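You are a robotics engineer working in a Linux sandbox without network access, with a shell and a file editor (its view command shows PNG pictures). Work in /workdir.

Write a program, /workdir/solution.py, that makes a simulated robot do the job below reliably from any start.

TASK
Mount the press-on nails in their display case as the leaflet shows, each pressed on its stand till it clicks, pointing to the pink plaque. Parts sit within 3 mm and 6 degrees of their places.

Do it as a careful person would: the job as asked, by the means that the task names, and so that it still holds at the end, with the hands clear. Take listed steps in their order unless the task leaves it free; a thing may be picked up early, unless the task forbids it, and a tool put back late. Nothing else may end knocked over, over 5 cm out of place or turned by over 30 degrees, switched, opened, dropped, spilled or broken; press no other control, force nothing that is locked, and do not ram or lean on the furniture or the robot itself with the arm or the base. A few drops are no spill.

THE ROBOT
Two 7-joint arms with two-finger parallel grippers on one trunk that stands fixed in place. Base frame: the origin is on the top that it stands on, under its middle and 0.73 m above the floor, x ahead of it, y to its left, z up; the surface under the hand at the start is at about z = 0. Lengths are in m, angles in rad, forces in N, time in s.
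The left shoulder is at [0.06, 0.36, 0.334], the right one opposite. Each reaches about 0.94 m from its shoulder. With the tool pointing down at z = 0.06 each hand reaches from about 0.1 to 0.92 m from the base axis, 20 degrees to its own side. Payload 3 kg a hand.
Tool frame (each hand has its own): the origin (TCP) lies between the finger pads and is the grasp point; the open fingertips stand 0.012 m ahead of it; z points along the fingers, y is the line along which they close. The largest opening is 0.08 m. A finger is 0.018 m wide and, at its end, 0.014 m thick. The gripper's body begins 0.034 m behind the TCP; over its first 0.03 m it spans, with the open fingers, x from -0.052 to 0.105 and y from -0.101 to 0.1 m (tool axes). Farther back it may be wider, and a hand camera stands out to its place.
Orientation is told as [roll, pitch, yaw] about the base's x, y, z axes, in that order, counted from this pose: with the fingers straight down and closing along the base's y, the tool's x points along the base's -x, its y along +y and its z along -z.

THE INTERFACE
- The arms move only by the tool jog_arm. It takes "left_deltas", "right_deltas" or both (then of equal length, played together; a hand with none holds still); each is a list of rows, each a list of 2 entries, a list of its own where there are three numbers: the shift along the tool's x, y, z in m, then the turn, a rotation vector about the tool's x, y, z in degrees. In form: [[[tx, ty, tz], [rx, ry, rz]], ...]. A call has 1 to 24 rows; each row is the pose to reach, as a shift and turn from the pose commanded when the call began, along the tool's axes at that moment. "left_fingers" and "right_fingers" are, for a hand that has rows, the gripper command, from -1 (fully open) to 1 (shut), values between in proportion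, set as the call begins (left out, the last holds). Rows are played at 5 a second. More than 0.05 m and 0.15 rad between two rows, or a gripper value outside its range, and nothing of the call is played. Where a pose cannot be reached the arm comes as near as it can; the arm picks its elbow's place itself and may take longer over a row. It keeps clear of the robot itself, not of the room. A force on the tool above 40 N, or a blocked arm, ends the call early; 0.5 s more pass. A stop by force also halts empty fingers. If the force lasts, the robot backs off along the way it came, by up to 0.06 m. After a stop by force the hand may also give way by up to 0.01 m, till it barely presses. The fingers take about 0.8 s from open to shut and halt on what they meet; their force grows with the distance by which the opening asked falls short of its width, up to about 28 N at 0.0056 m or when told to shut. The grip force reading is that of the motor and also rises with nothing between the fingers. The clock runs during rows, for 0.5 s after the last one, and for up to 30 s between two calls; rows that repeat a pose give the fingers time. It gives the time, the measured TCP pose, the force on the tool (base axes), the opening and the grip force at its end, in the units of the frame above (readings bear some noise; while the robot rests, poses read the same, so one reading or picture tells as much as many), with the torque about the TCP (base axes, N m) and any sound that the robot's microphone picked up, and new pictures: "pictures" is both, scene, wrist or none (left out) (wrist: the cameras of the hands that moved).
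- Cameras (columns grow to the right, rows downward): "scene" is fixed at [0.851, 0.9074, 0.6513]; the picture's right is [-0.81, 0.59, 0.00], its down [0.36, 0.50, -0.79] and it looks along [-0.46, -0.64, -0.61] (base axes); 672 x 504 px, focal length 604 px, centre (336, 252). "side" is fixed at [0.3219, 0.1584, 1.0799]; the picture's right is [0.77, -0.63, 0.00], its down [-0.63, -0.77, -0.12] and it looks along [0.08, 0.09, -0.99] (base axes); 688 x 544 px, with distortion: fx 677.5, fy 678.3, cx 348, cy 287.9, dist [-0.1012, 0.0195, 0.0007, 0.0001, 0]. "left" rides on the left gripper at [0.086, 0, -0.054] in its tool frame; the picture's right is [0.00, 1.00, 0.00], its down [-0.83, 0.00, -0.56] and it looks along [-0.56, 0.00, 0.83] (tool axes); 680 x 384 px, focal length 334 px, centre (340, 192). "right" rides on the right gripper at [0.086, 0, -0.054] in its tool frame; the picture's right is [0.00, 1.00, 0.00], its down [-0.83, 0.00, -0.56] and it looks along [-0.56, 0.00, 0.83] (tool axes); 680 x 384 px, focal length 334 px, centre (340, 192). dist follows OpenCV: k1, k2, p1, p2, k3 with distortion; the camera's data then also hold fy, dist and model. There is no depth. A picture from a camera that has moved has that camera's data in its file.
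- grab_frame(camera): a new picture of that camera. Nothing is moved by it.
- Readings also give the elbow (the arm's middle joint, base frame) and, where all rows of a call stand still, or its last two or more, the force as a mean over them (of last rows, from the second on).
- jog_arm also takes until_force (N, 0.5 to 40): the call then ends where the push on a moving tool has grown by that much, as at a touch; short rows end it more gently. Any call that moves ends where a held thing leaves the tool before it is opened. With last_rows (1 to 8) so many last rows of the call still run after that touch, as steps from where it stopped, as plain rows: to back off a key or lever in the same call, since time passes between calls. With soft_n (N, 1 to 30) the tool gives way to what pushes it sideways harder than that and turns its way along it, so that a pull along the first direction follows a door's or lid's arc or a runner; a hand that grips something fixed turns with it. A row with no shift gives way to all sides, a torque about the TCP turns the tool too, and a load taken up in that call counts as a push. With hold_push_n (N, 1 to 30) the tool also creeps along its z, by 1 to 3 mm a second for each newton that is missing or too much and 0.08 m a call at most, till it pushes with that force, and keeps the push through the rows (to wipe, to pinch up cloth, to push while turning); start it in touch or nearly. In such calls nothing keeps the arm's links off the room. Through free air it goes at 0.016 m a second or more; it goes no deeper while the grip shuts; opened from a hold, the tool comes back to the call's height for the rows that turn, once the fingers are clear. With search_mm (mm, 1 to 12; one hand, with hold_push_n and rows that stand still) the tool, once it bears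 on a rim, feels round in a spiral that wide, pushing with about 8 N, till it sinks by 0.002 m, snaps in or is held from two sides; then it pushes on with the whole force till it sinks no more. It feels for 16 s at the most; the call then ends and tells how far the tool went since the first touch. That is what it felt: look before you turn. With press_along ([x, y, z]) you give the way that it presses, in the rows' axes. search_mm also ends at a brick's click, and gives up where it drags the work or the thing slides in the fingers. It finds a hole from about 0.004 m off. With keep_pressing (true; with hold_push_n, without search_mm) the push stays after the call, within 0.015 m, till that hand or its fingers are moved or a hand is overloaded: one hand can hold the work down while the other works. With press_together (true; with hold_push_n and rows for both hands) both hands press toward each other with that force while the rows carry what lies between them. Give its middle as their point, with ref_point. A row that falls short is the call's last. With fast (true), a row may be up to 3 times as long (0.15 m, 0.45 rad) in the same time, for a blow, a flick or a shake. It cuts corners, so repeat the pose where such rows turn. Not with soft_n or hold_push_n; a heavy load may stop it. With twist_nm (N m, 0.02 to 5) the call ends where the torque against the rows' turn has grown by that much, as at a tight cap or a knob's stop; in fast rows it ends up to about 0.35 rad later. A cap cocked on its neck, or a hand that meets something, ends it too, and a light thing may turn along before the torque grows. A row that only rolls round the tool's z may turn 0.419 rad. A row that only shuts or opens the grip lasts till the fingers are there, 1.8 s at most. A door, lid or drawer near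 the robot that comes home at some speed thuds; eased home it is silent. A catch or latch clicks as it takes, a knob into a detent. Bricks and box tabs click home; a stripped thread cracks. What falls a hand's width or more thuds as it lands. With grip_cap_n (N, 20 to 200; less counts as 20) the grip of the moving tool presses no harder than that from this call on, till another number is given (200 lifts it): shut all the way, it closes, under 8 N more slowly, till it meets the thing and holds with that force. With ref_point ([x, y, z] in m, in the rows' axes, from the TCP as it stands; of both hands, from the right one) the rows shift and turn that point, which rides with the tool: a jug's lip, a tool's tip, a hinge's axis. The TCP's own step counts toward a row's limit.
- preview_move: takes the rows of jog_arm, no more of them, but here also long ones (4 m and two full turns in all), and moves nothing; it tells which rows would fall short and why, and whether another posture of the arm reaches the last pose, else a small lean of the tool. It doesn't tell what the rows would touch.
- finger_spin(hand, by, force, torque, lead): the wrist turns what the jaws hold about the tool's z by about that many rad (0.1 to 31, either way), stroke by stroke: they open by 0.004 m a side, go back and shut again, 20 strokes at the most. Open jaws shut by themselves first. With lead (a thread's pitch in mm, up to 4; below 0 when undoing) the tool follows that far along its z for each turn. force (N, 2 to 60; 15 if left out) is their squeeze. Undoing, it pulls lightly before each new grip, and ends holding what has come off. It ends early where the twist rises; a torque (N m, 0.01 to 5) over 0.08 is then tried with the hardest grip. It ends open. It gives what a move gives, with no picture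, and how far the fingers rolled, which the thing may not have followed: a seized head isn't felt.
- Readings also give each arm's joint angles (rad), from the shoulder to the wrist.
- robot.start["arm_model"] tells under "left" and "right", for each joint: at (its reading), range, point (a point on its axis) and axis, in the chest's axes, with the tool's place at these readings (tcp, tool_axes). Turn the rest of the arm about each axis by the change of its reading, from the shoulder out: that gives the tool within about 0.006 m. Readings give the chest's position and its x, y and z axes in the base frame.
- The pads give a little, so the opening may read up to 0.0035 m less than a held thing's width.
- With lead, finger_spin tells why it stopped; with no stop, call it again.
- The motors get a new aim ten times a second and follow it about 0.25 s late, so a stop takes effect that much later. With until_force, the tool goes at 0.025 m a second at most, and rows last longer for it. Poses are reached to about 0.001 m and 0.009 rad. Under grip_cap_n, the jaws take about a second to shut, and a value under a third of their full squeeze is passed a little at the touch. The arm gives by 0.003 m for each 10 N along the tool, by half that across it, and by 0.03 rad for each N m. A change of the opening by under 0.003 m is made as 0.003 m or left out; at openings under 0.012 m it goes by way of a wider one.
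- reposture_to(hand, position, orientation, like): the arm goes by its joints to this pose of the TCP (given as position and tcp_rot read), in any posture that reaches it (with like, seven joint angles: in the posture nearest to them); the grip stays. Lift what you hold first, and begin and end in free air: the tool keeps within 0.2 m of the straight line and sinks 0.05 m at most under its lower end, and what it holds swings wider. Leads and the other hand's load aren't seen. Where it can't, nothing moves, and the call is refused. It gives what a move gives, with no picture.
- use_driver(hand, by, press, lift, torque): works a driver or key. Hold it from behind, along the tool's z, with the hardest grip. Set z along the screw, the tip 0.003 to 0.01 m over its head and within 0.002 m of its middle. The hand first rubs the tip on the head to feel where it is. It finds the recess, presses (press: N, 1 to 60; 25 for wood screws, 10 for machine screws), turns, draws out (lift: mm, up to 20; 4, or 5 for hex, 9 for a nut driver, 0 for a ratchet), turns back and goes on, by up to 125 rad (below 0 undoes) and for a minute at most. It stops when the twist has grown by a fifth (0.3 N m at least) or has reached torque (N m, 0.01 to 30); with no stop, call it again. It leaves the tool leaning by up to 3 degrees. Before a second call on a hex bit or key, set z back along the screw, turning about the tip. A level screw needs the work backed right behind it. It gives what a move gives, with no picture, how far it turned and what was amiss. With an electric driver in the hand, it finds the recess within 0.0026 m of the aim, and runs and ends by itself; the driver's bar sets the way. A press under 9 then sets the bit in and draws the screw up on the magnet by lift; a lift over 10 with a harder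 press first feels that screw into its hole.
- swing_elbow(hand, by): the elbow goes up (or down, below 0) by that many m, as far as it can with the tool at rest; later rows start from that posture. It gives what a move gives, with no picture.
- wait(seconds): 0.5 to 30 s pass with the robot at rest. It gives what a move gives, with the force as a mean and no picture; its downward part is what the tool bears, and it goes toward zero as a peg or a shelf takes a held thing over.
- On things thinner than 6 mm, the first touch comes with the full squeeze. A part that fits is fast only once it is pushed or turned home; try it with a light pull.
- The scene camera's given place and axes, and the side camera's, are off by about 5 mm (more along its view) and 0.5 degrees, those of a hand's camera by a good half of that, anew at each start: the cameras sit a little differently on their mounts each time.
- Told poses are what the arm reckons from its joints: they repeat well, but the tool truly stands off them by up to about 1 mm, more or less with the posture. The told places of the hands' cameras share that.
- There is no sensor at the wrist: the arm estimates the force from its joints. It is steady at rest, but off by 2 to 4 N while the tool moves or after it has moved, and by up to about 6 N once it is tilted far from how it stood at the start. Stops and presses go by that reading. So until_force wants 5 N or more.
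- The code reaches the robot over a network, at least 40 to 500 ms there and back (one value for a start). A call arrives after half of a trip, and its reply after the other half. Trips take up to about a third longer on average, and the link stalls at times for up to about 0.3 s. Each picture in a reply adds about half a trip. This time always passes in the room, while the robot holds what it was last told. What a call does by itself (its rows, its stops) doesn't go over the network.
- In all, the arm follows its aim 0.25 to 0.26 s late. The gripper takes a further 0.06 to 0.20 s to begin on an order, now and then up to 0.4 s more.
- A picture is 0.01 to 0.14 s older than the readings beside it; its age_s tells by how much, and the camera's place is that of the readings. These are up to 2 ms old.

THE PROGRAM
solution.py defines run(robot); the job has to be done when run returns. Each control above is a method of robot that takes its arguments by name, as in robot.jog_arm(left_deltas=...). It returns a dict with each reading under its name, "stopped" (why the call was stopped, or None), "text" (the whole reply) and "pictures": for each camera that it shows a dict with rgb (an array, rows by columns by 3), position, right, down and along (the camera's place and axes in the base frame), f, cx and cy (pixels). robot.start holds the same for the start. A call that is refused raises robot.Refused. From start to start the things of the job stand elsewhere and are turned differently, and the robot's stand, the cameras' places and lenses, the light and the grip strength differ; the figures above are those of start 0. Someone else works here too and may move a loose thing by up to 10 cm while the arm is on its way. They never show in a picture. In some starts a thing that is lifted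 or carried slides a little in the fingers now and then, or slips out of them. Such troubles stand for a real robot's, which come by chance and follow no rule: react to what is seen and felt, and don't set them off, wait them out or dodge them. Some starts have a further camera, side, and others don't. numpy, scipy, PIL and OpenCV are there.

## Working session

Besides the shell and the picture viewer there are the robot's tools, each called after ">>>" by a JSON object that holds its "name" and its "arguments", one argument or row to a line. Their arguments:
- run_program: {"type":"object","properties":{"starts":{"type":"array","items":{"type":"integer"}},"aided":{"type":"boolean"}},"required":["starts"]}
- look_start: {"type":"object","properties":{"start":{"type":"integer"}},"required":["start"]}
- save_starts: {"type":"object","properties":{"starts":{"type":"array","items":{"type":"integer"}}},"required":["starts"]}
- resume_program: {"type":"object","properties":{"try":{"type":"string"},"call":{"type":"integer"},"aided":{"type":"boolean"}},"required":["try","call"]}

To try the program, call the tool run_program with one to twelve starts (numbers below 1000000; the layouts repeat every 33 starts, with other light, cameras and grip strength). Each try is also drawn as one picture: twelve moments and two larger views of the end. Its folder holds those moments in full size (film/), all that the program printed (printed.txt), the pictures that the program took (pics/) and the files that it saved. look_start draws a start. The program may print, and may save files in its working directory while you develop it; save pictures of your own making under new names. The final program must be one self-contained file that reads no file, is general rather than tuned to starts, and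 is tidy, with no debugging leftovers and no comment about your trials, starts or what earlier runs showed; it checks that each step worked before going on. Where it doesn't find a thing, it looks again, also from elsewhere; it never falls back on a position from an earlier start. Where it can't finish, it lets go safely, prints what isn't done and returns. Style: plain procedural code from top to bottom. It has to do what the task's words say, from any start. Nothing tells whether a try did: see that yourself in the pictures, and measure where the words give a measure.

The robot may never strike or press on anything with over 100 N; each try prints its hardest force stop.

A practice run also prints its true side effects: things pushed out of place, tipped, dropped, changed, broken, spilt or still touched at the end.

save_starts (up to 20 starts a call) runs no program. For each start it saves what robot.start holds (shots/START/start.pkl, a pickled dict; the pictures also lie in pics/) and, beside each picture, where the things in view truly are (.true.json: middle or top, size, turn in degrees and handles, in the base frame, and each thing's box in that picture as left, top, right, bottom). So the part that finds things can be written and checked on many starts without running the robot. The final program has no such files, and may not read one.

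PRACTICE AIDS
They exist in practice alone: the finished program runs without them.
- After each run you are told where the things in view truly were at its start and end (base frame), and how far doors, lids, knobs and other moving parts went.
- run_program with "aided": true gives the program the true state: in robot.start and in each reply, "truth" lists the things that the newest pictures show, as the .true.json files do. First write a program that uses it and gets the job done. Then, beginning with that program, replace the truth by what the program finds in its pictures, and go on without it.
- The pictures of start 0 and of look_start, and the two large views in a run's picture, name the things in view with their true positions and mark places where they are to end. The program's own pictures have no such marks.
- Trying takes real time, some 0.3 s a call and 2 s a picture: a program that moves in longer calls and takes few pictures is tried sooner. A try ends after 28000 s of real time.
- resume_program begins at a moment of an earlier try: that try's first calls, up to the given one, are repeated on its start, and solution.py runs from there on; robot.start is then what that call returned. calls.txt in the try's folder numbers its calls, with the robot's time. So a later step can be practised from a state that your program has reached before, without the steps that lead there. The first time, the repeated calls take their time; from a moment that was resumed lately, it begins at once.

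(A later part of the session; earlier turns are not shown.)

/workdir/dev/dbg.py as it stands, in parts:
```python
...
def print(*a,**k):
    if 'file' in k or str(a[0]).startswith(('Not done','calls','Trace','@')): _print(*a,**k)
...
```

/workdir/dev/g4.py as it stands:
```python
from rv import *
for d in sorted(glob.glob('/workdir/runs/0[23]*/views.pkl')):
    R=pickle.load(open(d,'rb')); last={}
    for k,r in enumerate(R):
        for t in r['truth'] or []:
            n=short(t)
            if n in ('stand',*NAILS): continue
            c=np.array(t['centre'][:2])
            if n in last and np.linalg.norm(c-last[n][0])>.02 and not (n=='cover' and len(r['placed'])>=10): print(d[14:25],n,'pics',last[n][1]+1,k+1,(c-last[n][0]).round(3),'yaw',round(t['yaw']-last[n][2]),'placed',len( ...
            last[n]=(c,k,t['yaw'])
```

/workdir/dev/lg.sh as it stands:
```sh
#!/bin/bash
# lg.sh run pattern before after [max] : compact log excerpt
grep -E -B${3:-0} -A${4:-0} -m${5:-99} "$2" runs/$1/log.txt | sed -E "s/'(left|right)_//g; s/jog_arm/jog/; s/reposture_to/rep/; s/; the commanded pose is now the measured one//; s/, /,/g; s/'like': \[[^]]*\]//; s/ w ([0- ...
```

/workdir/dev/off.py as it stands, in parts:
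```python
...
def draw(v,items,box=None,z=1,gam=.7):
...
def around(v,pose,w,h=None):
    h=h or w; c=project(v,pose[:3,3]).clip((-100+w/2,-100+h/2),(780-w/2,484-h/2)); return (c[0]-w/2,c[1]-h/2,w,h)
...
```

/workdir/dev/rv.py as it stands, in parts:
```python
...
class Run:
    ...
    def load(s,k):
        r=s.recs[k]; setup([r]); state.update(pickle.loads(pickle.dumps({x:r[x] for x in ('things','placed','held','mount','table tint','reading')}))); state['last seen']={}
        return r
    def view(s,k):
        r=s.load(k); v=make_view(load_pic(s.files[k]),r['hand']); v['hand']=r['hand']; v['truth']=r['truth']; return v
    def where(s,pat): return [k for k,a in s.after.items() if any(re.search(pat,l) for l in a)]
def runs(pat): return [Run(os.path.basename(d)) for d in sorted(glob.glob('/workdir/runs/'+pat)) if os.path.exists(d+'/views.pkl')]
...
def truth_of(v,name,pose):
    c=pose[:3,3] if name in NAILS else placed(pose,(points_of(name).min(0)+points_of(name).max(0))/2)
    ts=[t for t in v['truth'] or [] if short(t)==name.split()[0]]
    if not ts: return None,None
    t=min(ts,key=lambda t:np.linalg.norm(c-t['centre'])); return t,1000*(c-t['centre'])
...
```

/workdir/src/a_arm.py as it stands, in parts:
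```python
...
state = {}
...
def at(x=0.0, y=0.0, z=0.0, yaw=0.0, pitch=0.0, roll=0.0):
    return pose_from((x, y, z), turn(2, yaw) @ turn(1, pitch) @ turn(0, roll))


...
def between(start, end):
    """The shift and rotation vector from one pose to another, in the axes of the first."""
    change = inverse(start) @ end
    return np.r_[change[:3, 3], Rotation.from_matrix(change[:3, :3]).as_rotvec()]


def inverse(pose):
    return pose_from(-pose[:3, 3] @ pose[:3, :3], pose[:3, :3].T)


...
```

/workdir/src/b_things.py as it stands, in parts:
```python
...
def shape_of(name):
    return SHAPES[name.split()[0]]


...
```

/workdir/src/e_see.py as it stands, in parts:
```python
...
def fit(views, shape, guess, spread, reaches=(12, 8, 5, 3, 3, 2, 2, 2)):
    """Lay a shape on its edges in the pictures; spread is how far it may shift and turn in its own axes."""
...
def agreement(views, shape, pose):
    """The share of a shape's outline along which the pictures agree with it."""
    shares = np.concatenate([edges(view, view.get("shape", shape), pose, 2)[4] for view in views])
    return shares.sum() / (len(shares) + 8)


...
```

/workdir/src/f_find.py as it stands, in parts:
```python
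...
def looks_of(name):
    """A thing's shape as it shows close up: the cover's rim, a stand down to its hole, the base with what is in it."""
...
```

```bash
cd /workdir/dev && sed -i "s/if n in ('stand',\*NAILS): continue/if n not in ('base','cover','rack','leaflet'): continue/" g4.py && python3 g4.py | head -20; cd ..; for s in 3 4; do echo "== $s"; W=170 dev/lg.sh 033_start$s "TROUBLE.*didn't click" 3 22 1 | grep -v "^# fits\|^# guess\| rep " | sed -E 's/\{\([0-9]+,\[\[[^}]*\}//' | cut -c1-150 | head -20; grep -B40 -m1 "didn't click" runs/033_start$s/log.txt | grep picture | tail -2; done
```

```text
025_start11 cover pics 53 54 [-0.32  0.07] yaw 146 placed 3 cover
025_start11 cover pics 54 55 [0.08 0.02] yaw -12 placed 3 None
025_start13 cover pics 76 77 [-0.15  0.05] yaw -200 placed 5 cover
025_start29 cover pics 71 72 [0.12 0.23] yaw 286 placed 4 cover
025_start32 cover pics 69 70 [-0.14  0.14] yaw -165 placed 5 cover
033_start0/ base pics 15 16 [ 0.03 -0.03] yaw -24 placed 0 None
033_start0/ rack pics 53 54 [ 0.03 -0.03] yaw -24 placed 7 None
033_start1/ cover pics 40 41 [ 0.06 -0.05] yaw -165 placed 5 None
033_start12 rack pics 47 48 [ 0.   -0.04] yaw -23 placed 7 None
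033_start3/ base pics 12 13 [0.03 0.  ] yaw 21 placed 0 None
033_start4/ base pics 12 13 [ 0.01 -0.01] yaw 6 placed 0 None
033_start5/ base pics 15 16 [ 0.03 -0.03] yaw -24 placed 0 None
033_start6/ rack pics 61 62 [0.04 0.  ] yaw 13 placed 8 None
033_start7/ cover pics 18 19 [ 0.09 -0.04] yaw 3 placed 1 None
033_start8/ cover pics 39 40 [0.04 0.05] yaw -106 placed 4 None
035_start12 base pics 15 16 [-0.09 -0.03] yaw 0 placed 0 None
== 3
296 jog r  -> 584.5 [0.2637,0.3753,0.0578] [0.018,0.454,-0.476] F [1.7,-7.6,31.3] w 0.0155 []
# press [2.7 -0.5 -4.3 mm 1.1 -0.2 0.2 deg] [1.7,-7.6,31.3] False
297 jog r  -> 585.8 [0.2637,0.3752,0.0578] [-0.001,0.45,-0.48] F [-1.2,-3.2,1.0] w 0.0155 []
# TROUBLE red nail the red nail didn't click
298 jog r  -> 587.6 [0.2636,0.375,0.1197] [-0.002,0.45,-0.482] F [0.1,-1.4,0.3] w 0.0155 []
# carry cost 0.0
301 jog r  -> 595.8 [0.3815,0.3682,0.0276] [-0.003,0.454,-1.063] F [-0.8,-1.4,0.4] w 0.0155 []
302 jog r  -> 598.9 [0.3819,0.3686,0.0154] [-0.004,0.453,-1.061] F [-0.6,-1.0,2.4] w 0.0155 ["stopped in row 1
303 jog r  -> 600.3 [0.3812,0.3679,0.0156] [-0.004,0.453,-1.061] F [-0.5,0.2,0.5] w 0.0237 []
304 jog r  -> 602.2 [0.3815,0.368,0.0354] [-0.004,0.453,-1.061] F [-0.6,-1.8,-1.7] w 0.0237 []
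305 jog r  -> 604.0 [0.3814,0.3677,0.1054] [-0.004,0.453,-1.061] F [-1.2,-2.6,0.8] w 0.0237 []
306 jog r  -> 605.3 [0.3814,0.3681,0.1206] [-0.004,0.453,-1.061] F [-0.6,-1.9,-1.4] w 0.0237 []
310 picture 76 left
312 picture 77 left
# found red | err -0.0 -0.4 0.1 yaw -0 tilt 0 true tilt 1
314 picture 78 left
284 picture 74 right
286 picture 75 right
== 4
280 jog r  -> 605.2 [0.3391,0.3911,0.0584] [-0.004,-0.141,2.011] F [0.7,-5.0,32.0] w 0.0151 []
# press [0.2 0.4 -0.1 mm -0.7 0.7 -0.1 deg] [0.7,-5.0,32.0] False
281 jog r  -> 606.4 [0.3388,0.3909,0.0585] [0.005,-0.131,2.011] F [1.4,0.6,0.4] w 0.0151 []
# TROUBLE red nail the red nail didn't click
282 jog r  -> 608.2 [0.3388,0.3905,0.1199] [0.007,-0.131,2.01] F [1.2,-0.7,-0.1] w 0.0153 []
# carry cost 0.0
285 jog r  -> 616.8 [0.324,0.0822,0.0243] [0.002,-0.134,1.011] F [0.0,0.7,-1.0] w 0.0153 []
286 jog r  -> 619.8 [0.3242,0.0826,0.0139] [0.002,-0.132,1.011] F [0.5,-0.4,-0.6] w 0.0153 ["stopped in row
287 jog r  -> 621.1 [0.3241,0.0827,0.0139] [0.002,-0.133,1.002] F [1.0,-0.5,0.2] w 0.0232 []
288 jog r  -> 622.9 [0.324,0.0826,0.0332] [0.002,-0.134,1.002] F [1.6,-0.8,-2.0] w 0.0232 []
289 jog r  -> 624.7 [0.3242,0.0824,0.1035] [0.001,-0.133,1.001] F [0.2,1.1,-0.8] w 0.0232 []
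290 jog r  -> 625.9 [0.3243,0.0827,0.12] [0.001,-0.133,1.001] F [1.1,-1.3,-0.1] w 0.0232 []
295 picture 63 left
297 picture 64 left
# found red | err 0.1 -0.2 -0.0 yaw -0 tilt 0 true tilt 1
299 picture 65 left
264 picture 61 right
266 picture 62 right
```

```bash
cd /workdir && for s in 3 4; do grep -m1 -B12 "isn't in its place" runs/033_start$s/log.txt | grep -E "picture|placed|confirm" | cut -c1-170 | tail -7; done; cd dev; cat > g7.py <<'E'
from rv import *
ims=[]
for run,k in (('033_start3',75),('033_start4',62),('033_start9',52),('033_start12',0),('033_start0',0),('033_start6',0)):
    r=Run(run)
    if not k: k=r.where('in hand (white|red)')[1 if run!='033_start12' else 3]+1
    v=r.view(k-1); h=state['held']; pose=v['tool']@inverse(h['as taken'])
    ims.append(draw(v,[(looks_of(h['name']),pose)],around(v,pose,130,130),3.4))
for run,k in (('033_start3',79),('033_start4',66)):
    r=Run(run); v=r.view(k-1); th=state['things']; ims.append(draw(v,[],around(v,th['base']@at(-.05,0,.04),130,130),3.4))
cv2.imwrite('/tmp/v.png',np.vstack([np.hstack(ims[:4]),np.hstack(ims[4:])]))
E
python3 g7.py
```

```text
316 picture 79 left
# confirm base agreement 0.55 moved [-0.4 -0.5 -0.3 mm -0.0 0.0 0.4 deg] | err 0.2 -1.1 6.2 yaw -0 tilt 0 true tilt 0
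# placed stand 2 agreement 0.13 [0.1 3.0 0.0 mm -0.0 -0.0 -0.0 deg] | err 14.7 0.7 -6.2 yaw 0 tilt 0 true tilt 0
318 picture 80 left
320 picture 81 left
# confirm base agreement 0.59 moved [0.2 0.9 -0.6 mm -0.0 -0.1 -0.2 deg] | err -0.5 -0.6 5.7 yaw -0 tilt 0 true tilt 0
# placed stand 2 agreement 0.05 [-1.3 -3.7 -0.0 mm 0.0 -0.0 0.0 deg] | err 13.7 1.3 -6.9 yaw 0 tilt 0 true tilt 0
301 picture 66 left
# confirm base agreement 0.70 moved [-0.8 0.2 0.2 mm -0.0 0.0 -0.3 deg] | err 0.9 0.2 6.5 yaw 0 tilt 0 true tilt 0
# placed stand 4 agreement 0.29 [6.3 3.6 -0.0 mm -0.0 0.0 0.0 deg] | err 12.5 -0.9 -6.3 yaw 0 tilt 0 true tilt 0
303 picture 67 left
305 picture 68 left
# confirm base agreement 0.67 moved [1.4 -0.1 -0.5 mm -0.0 0.0 0.1 deg] | err -0.4 -0.3 6.0 yaw 0 tilt 0 true tilt 0
# placed stand 4 agreement 0.05 [0.1 0.3 0.0 mm 0.0 -0.0 0.0 deg] | err 11.1 -1.4 -6.8 yaw 0 tilt 0 true tilt 0
```

View /tmp/v.png

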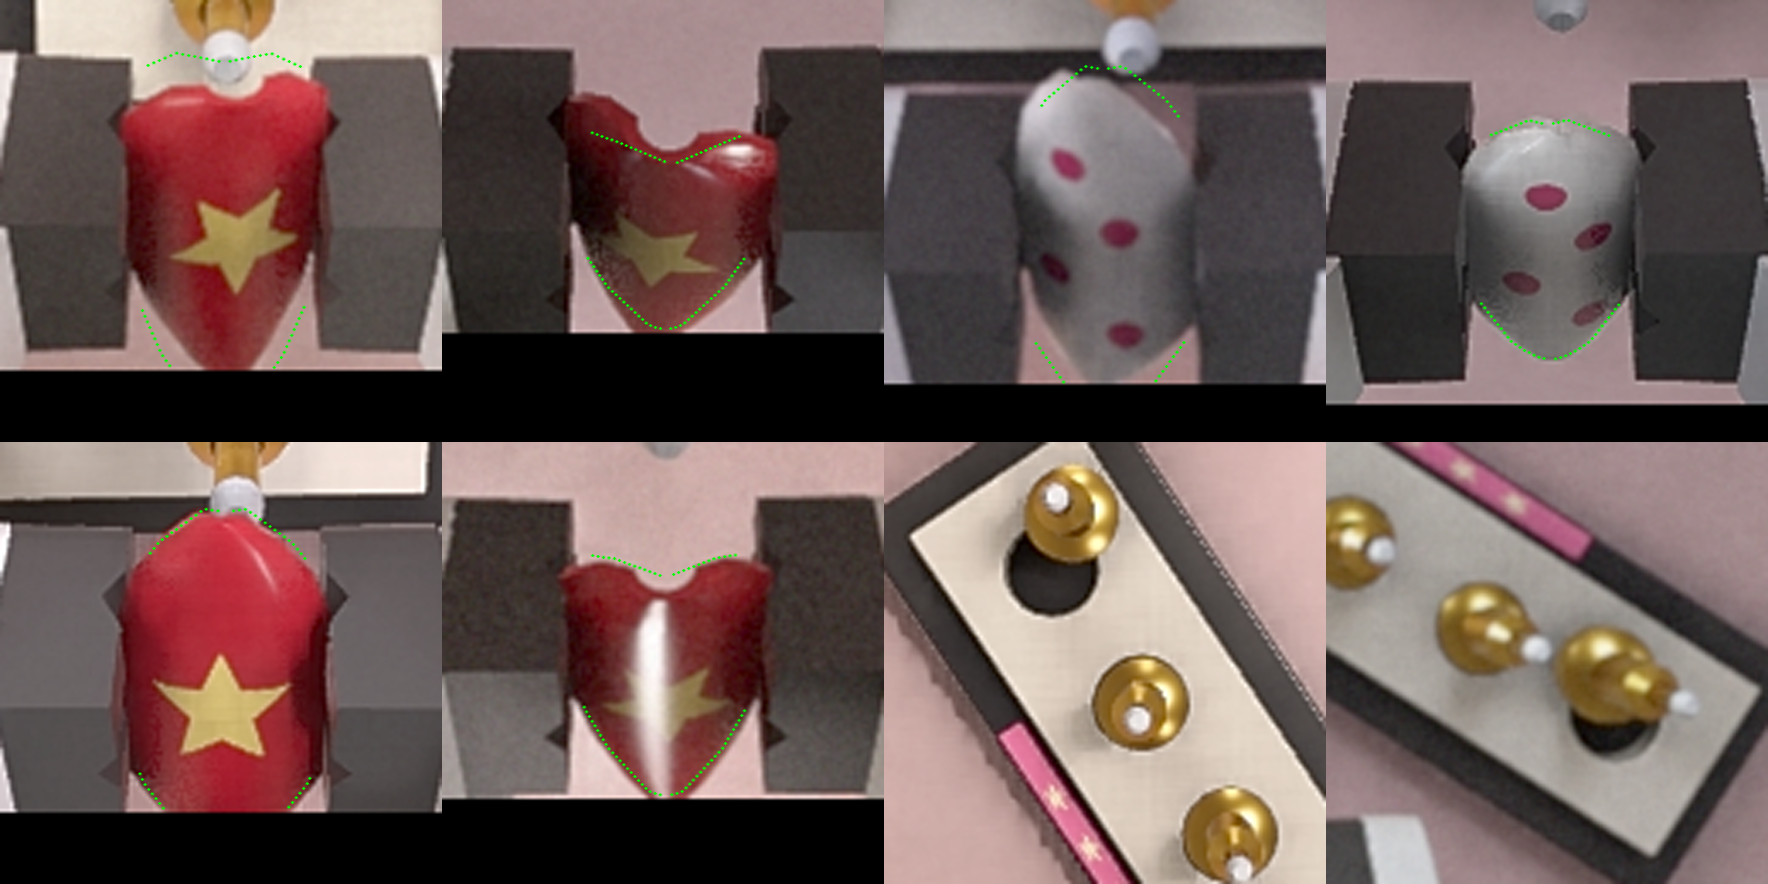

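```bash
cd /workdir/dev && cat > g8.py <<'E'
from rv import *
S=[]
for r in runs('03[03]*')+runs('029*'):
    ks=r.where('in hand (red|blue|white|purple|green)'); cnt={}
    for k in ks:
        rec=r.recs[k]; n=rec['held']['name']; cnt[n]=cnt.get(n,0)+1
        if cnt[n]>4 or 'as taken' not in rec['held']: continue
        v=r.view(k); h=state['held']; guess=v['tool']@inverse(h['as taken']); t,e=truth_of(v,n,guess)
        if t is None: continue
        x0,y0=250,204; c=dict(v,rgb=v['rgb'][y0:,x0:430].copy(),open=v['open'][y0:,x0:430].copy(),centre=v['centre']-(x0,y0),tints={q:v['tints'][q][y0:,x0:430].copy() for q in ('pale',n) if q in v['tints']},truth=None)
        S.append(dict(run=r.d[14:],k=k+1,name=n,view=c,guess=guess,true=t,err=e))
pickle.dump(S,open('/tmp/inhand.pkl','wb')); print(len(S))
E
python3 g8.py; cat > g9.py <<'E'
from rv import *
S=pickle.load(open('/tmp/inhand.pkl','rb')); state.update(placed={})
rows=[]
for s in S:
    v,n,g=s['view'],s['name'],s['guess']; sh=shape_of(n)
    fits=[fit([v],sh,at(z=-z)@g@at(pitch=p),[.0005,.0015,.002,.05,.15,.05],(10,6,4,3,2,2,2)) for z in (0,.004) for p in (0,.3,-.3)]
    ag=[agreement([v],sh,f) for f in fits]; b=int(np.argmax(ag)); d=between(g,fits[b])
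    rows.append((s['true'].get('tilt') or 0,math.degrees(d[4]),math.degrees(d[3]),d[1]*1000,d[2]*1000,ag[b],s['run'],s['k'],n))
print(len(rows))
for r in sorted(rows,key=lambda r:-max(r[0],abs(r[1])))[:34]: print('true %d roll %.1f pitch %.1f y %.1f z %.1f ag %.2f'%r[:6],*r[6:])
E
python3 g9.py | head -40
```

```text
119
119
true 20 roll 2.7 pitch 0.4 y 0.7 z -2.9 ag 0.44 033_start9 51 white
true 20 roll 14.8 pitch 0.1 y 0.9 z -2.8 ag 0.45 033_start9 52 white
true 2 roll -19.9 pitch -0.8 y 0.0 z 0.2 ag 0.24 033_start0 62 purple
true 19 roll 1.4 pitch -0.0 y -0.0 z -3.8 ag 0.45 033_start3 75 red
true 18 roll 0.9 pitch -0.1 y 0.0 z -3.8 ag 0.45 033_start3 74 red
true 1 roll 17.2 pitch 0.0 y -0.0 z -4.0 ag 0.00 030_start13 54 blue
true 17 roll -1.4 pitch -2.9 y 0.3 z 0.0 ag 0.46 033_start4 61 red
true 17 roll -1.8 pitch -3.3 y 0.3 z 0.2 ag 0.57 033_start4 62 red
true 3 roll 16.3 pitch 0.6 y 0.2 z 0.6 ag 0.20 030_start13 68 white
true 1 roll 14.2 pitch 1.8 y 0.0 z -0.2 ag 0.58 030_start11 60 white
true 3 roll 12.3 pitch 1.3 y -0.3 z 0.3 ag 0.42 030_start29 51 red
true 3 roll 12.3 pitch 1.3 y -0.3 z 0.3 ag 0.41 030_start29 52 red
true 3 roll -12.2 pitch 0.2 y 0.2 z -0.2 ag 0.48 033_start10 64 white
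true 4 roll 12.1 pitch -0.0 y 1.9 z -2.7 ag 0.56 033_start9 46 blue
true 3 roll 11.7 pitch -0.4 y 0.0 z 0.4 ag 0.52 030_start29 62 white
true 5 roll 11.6 pitch -2.5 y -0.9 z -1.6 ag 0.64 030_start13 56 blue
true 2 roll 11.6 pitch -0.0 y 0.2 z -0.0 ag 0.61 033_start2 49 blue
true 2 roll 11.6 pitch -0.0 y 0.2 z 0.0 ag 0.61 033_start2 48 blue
true 2 roll 11.4 pitch 0.0 y 0.2 z 0.0 ag 0.60 033_start2 47 blue
true 2 roll 11.4 pitch 0.1 y 0.2 z 0.1 ag 0.61 033_start2 46 blue
true 3 roll 11.3 pitch 1.6 y 1.7 z -1.9 ag 0.76 030_start11 52 blue
true 2 roll 9.5 pitch 0.9 y -0.1 z 0.4 ag 0.75 033_start0 44 red
true 0 roll 8.7 pitch 0.1 y -0.0 z 0.0 ag 0.51 033_start6 57 white
true 2 roll -8.6 pitch 0.2 y 0.3 z 0.5 ag 0.72 033_start12 44 blue
true 2 roll 7.5 pitch 0.7 y 0.4 z 0.4 ag 0.75 033_start12 43 blue
true 2 roll -7.2 pitch -1.1 y 0.2 z 0.3 ag 0.57 033_start1 53 blue
true 1 roll -6.5 pitch 0.1 y 0.6 z 0.6 ag 0.81 030_start11 48 red
true 6 roll -2.0 pitch -0.0 y 0.1 z 0.3 ag 0.55 033_start12 50 white
true 6 roll -1.5 pitch -0.6 y 0.1 z 0.1 ag 0.62 033_start12 51 white
true 5 roll 3.5 pitch -2.2 y -0.6 z -1.4 ag 0.63 030_start13 55 blue
true 1 roll 4.6 pitch 0.1 y 0.5 z 0.8 ag 0.72 030_start11 47 red
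true 4 roll 1.3 pitch -0.7 y -0.2 z 0.7 ag 0.60 033_start1 69 green
true 4 roll 0.1 pitch -0.7 y 0.4 z 1.3 ag 0.50 033_start6 64 purple
true 4 roll 1.1 pitch -0.4 y 0.4 z 1.3 ag 0.51 033_start6 65 purple
```

```bash
cd /workdir && wc -l src/*.py && cat src/a_arm.py
```

```text
  202 src/a_arm.py
  137 src/b_things.py
  193 src/c_plan.py
  175 src/d_move.py
  233 src/e_see.py
  250 src/f_find.py
  346 src/g_job.py
 1536 total
"""Mounts the press-on nails in their display case: five stands, five nails, then the cover."""
import math

import cv2
import numpy as np
from scipy.sparse.csgraph import dijkstra
from scipy.spatial.transform import Rotation

state = {}


class Trouble(Exception):
    """A step didn't go as it should."""


# ---------------------------------------------------------------- poses, as 4 x 4 matrices

def turn(axis, angle):
    """Rotation matrices about a coordinate axis."""
    cos, sin = np.cos(angle), np.sin(angle)
    i, j = (axis + 1) % 3, (axis + 2) % 3
    matrix = np.zeros(np.shape(angle) + (3, 3))
    matrix[..., axis, axis] = 1
    matrix[..., i, i] = matrix[..., j, j] = cos
    matrix[..., j, i] = sin
    matrix[..., i, j] = -sin
    return matrix


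def pose_from(place, axes):
    pose = np.eye(4)
    pose[:3, :3], pose[:3, 3] = axes, place
    return pose


def at(x=0.0, y=0.0, z=0.0, yaw=0.0, pitch=0.0, roll=0.0):
    return pose_from((x, y, z), turn(2, yaw) @ turn(1, pitch) @ turn(0, roll))


def nudge(change):
    """The pose for a shift and a rotation vector."""
    return pose_from(change[:3], Rotation.from_rotvec(change[3:]).as_matrix())


def between(start, end):
    """The shift and rotation vector from one pose to another, in the axes of the first."""
    change = inverse(start) @ end
    return np.r_[change[:3, 3], Rotation.from_matrix(change[:3, :3]).as_rotvec()]


def inverse(pose):
    return pose_from(-pose[:3, 3] @ pose[:3, :3], pose[:3, :3].T)


def placed(pose, points):
    return np.asarray(points) @ pose[:3, :3].T + pose[:3, 3]


def yaw_of(pose):
    return math.atan2(pose[1, 0], pose[0, 0])


def apart(first, second):
    """The distance between two poses, seen from above."""
    return np.linalg.norm(first[:2, 3] - second[:2, 3])


def difference(first, second):
    """How far one pose is from another; a turn counts as the shift of a point 0.05 m away."""
    return np.linalg.norm(between(first, second) * (1, 1, 1, 0.05, 0.05, 0.05))


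def turned(pose, count):
    """A pose at several turns about the upright line through it."""
    return [pose_from(pose[:3, 3], turn(2, yaw) @ pose[:3, :3]) for yaw in np.linspace(0, 2 * math.pi, count, endpoint=False)]


def wrap(angle):
    return (angle + math.pi) % (2 * math.pi) - math.pi


# ---------------------------------------------------------------- the robot

SIDE = {"left": 1, "right": -1}
OTHER = {"left": "right", "right": "left"}
LOW = np.array([-2.862, -1.728, -2.862, 0.105, -2.862, -0.576, -3.648])
HIGH = np.array([2.862, 1.728, 2.862, 3.037, 2.862, 3.124, 2.077])
UPPER_ARM = np.array([0.0825, 0, 0.316])
FOREARM = np.array([-0.0825, 0, 0.384])
WRIST = np.array([-0.088, 0, 0.2072])
DOWNWARD = at(pitch=math.pi)
CAMERA = at(0.0864, 0, -0.0538, pitch=-0.597) @ at(yaw=math.pi / 2)

# Balls that fill an arm: link, place in the link's axes, radius.
ARM_BALLS = np.array(
    [[0, 0, 0.07, 0, 0.06], [0, 0, -0.07, 0, 0.06], [0, 0, 0, -0.08, 0.06], [1, 0, 0, 0.08, 0.065],
     [1, 0, 0, 0.16, 0.058], [2, -0.065, 0, -0.08, 0.058], [2, 0, 0.05, 0, 0.06], [2, 0, -0.05, 0, 0.06],
     [3, -0.05, 0, 0.06, 0.06], [3, -0.0825, 0, 0.12, 0.058], [3, -0.0825, 0, 0.18, 0.058],
     [4, 0, 0.06, -0.15, 0.04], [4, 0, 0.085, -0.08, 0.035], [4, 0, 0.08, 0, 0.05], [4, 0, 0, 0, 0.052],
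     [5, -0.045, 0, 0, 0.048], [5, -0.088, 0, -0.035, 0.048], [5, -0.088, 0, 0.02, 0.048],
     [6, 0, 0, -0.125, 0.046], [6, 0, 0.06, -0.125, 0.032], [6, -0.034, 0, -0.052, 0.02],
     [6, -0.034, 0, -0.075, 0.02], [6, 0.05, 0, -0.09, 0.022], [6, 0.09, 0, -0.06, 0.025]]
    + [[6, 0, y, -0.072, 0.03] for y in np.linspace(-0.07, 0.07, 5)]
    + [[6, 0, y, -0.052, 0.018] for y in np.linspace(-0.083, 0.083, 7)])
# Balls that fill the arms' feet and the mast between them: place, radius.
TRUNK_BALLS = np.array(
    [[x, 0.36 * side, z, radius] for side in (1, -1) for x, z, radius in
     ((0.06, 0.03, 0.075), (0.06, 0.09, 0.068), (0.06, 0.16, 0.06), (0.06, 0.22, 0.06), (-0.02, 0.04, 0.09))]
    + [[0.02 - 0.2 * z, 0, z, 0.015] for z in np.arange(0.1, 1.1, 0.035)])


def shoulder(hand):
    return np.array([0.06, 0.36 * SIDE[hand], 0.334])


def link_frames(hand, joints):
    """Origin and axes of the seven links; the last is the tool."""
    axes = [np.eye(3)]
    for i in range(7):
        angle = joints[..., i]
        axes.append(axes[-1] @ (turn(1, angle) if i % 2 else turn(2, -SIDE[hand] * angle)))
    root = shoulder(hand) + 0 * axes[1][..., 0]
    elbow = root + axes[3] @ UPPER_ARM
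    wrist = elbow + axes[4] @ FOREARM
    return list(zip([root, root, elbow, elbow, wrist, wrist, wrist + axes[6] @ WRIST], axes[1:]))


def postures(hand, tool):
    """The joint angles that give this tool pose, for many angles of the last joint."""
    sign = -SIDE[hand]
    q7 = np.arange(LOW[6] + 0.03, HIGH[6], 0.05)
    sixth = tool[:3, :3] @ turn(2, -sign * q7)
    span = tool[:3, 3] - sixth @ WRIST - shoulder(hand)
    a, b = np.linalg.norm(UPPER_ARM), np.linalg.norm(FOREARM)
    bend = math.atan2(UPPER_ARM[0], UPPER_ARM[2]) - math.atan2(FOREARM[0], FOREARM[2])
    with np.errstate(invalid="ignore"):
        q4 = bend + np.arccos(((span ** 2).sum(1) - a * a - b * b) / (2 * a * b))
        span4 = turn(1, -q4) @ UPPER_ARM + FOREARM
        span6 = np.einsum("nij,ni->nj", sixth, span)
        twist = np.arcsin(-span6[:, 1] / span4[:, 0])
    found = []
    for q5 in (twist, math.pi - twist):
        q6 = np.arctan2(span4[:, 0] * np.cos(q5), span4[:, 2]) - np.arctan2(span6[:, 0], span6[:, 2])
        third = sixth @ turn(1, -q6) @ turn(2, -q5) @ turn(1, -q4)
        for s in (1, -1):
            q1 = np.arctan2(s * third[:, 1, 2], s * third[:, 0, 2])
            q2 = s * np.arccos(np.clip(third[:, 2, 2], -1, 1))
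            q3 = np.arctan2(s * third[:, 2, 1], -s * third[:, 2, 0])
            found.append(np.stack([sign * q1, q2, sign * q3, q4, sign * q5, q6, q7], 1))
    middle = (LOW + HIGH) / 2
    joints = middle + wrap(np.concatenate(found) - middle)
    return joints[((joints > LOW) & (joints < HIGH)).all(1)]


def lowered(hand, joints, depth):
    """The postures to which a jog straight down leads, as it turns the joints no more than it has to."""
    for _ in range(4):
        frames = link_frames(hand, joints)
        axes = np.stack([own[..., 1] if i % 2 else -SIDE[hand] * own[..., 2] for i, (_, own) in enumerate(frames)], 1)
        levers = frames[6][0][:, None] - np.stack([frames[i][0] for i in (0, 0, 0, 3, 4, 5, 6)], 1)
        motion = np.concatenate([np.cross(axes, levers), axes], -1)
        joints = joints - (motion @ np.linalg.inv(motion.swapaxes(1, 2) @ motion + 1e-6 * np.eye(6)))[..., 2] * depth / 4
    return joints


def arm_balls(hand, joints):
    """Where the arm's balls are; the left arm mirrors the right one up to the hand."""
    centres = []
    for link, (origin, axes) in enumerate(link_frames(hand, joints)):
        own = ARM_BALLS[ARM_BALLS[:, 0] == link, 1:4] * (1, 1 if link == 6 else -SIDE[hand], 1)
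        centres.append(origin[..., None, :] + own @ axes.swapaxes(-1, -2))
    return np.concatenate(centres, -2)


def gaps(centres, radii, others, other_radii):
    """For each posture, the smallest gap between two sets of balls."""
    squares = ((centres ** 2).sum(-1)[..., None] + (others ** 2).sum(-1)[..., None, :]
               - 2 * centres @ others.swapaxes(-1, -2))
    return (np.sqrt(np.abs(squares)) - radii[:, None] - other_radii).min((-1, -2))


def own_gap(hand, joints, other_joints):
    """For each posture, how far the arm stays from the rest of the robot."""
    centres, radii = arm_balls(hand, joints), ARM_BALLS[:, 4]
    others = np.vstack([TRUNK_BALLS[:, :3], arm_balls(OTHER[hand], other_joints)])
    outside_foot = (np.abs(centres - (0.019, -0.36 * SIDE[hand], 0.07)) - (0.113, 0.095, 0.07)).clip(0)
    return np.min([gaps(centres[:, 4:], radii[4:], others, np.r_[TRUNK_BALLS[:, 3], radii]),
                   gaps(centres[:, 13:], radii[13:], centres[:, :5], radii[:5]),
                   (np.linalg.norm(outside_foot, axis=-1) - radii).min(1) + 0.013], 0)


def joints_of(hand):
    return np.array(state["reading"][hand + "_joint angles"])


def tool_of(hand):
    roll, pitch, yaw = state["reading"][hand + "_tcp_rot"]
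    return at(*state["reading"][hand + "_position"], yaw, pitch, roll) @ DOWNWARD


def width_of(hand):
    return state["reading"][hand + "_width"]
```

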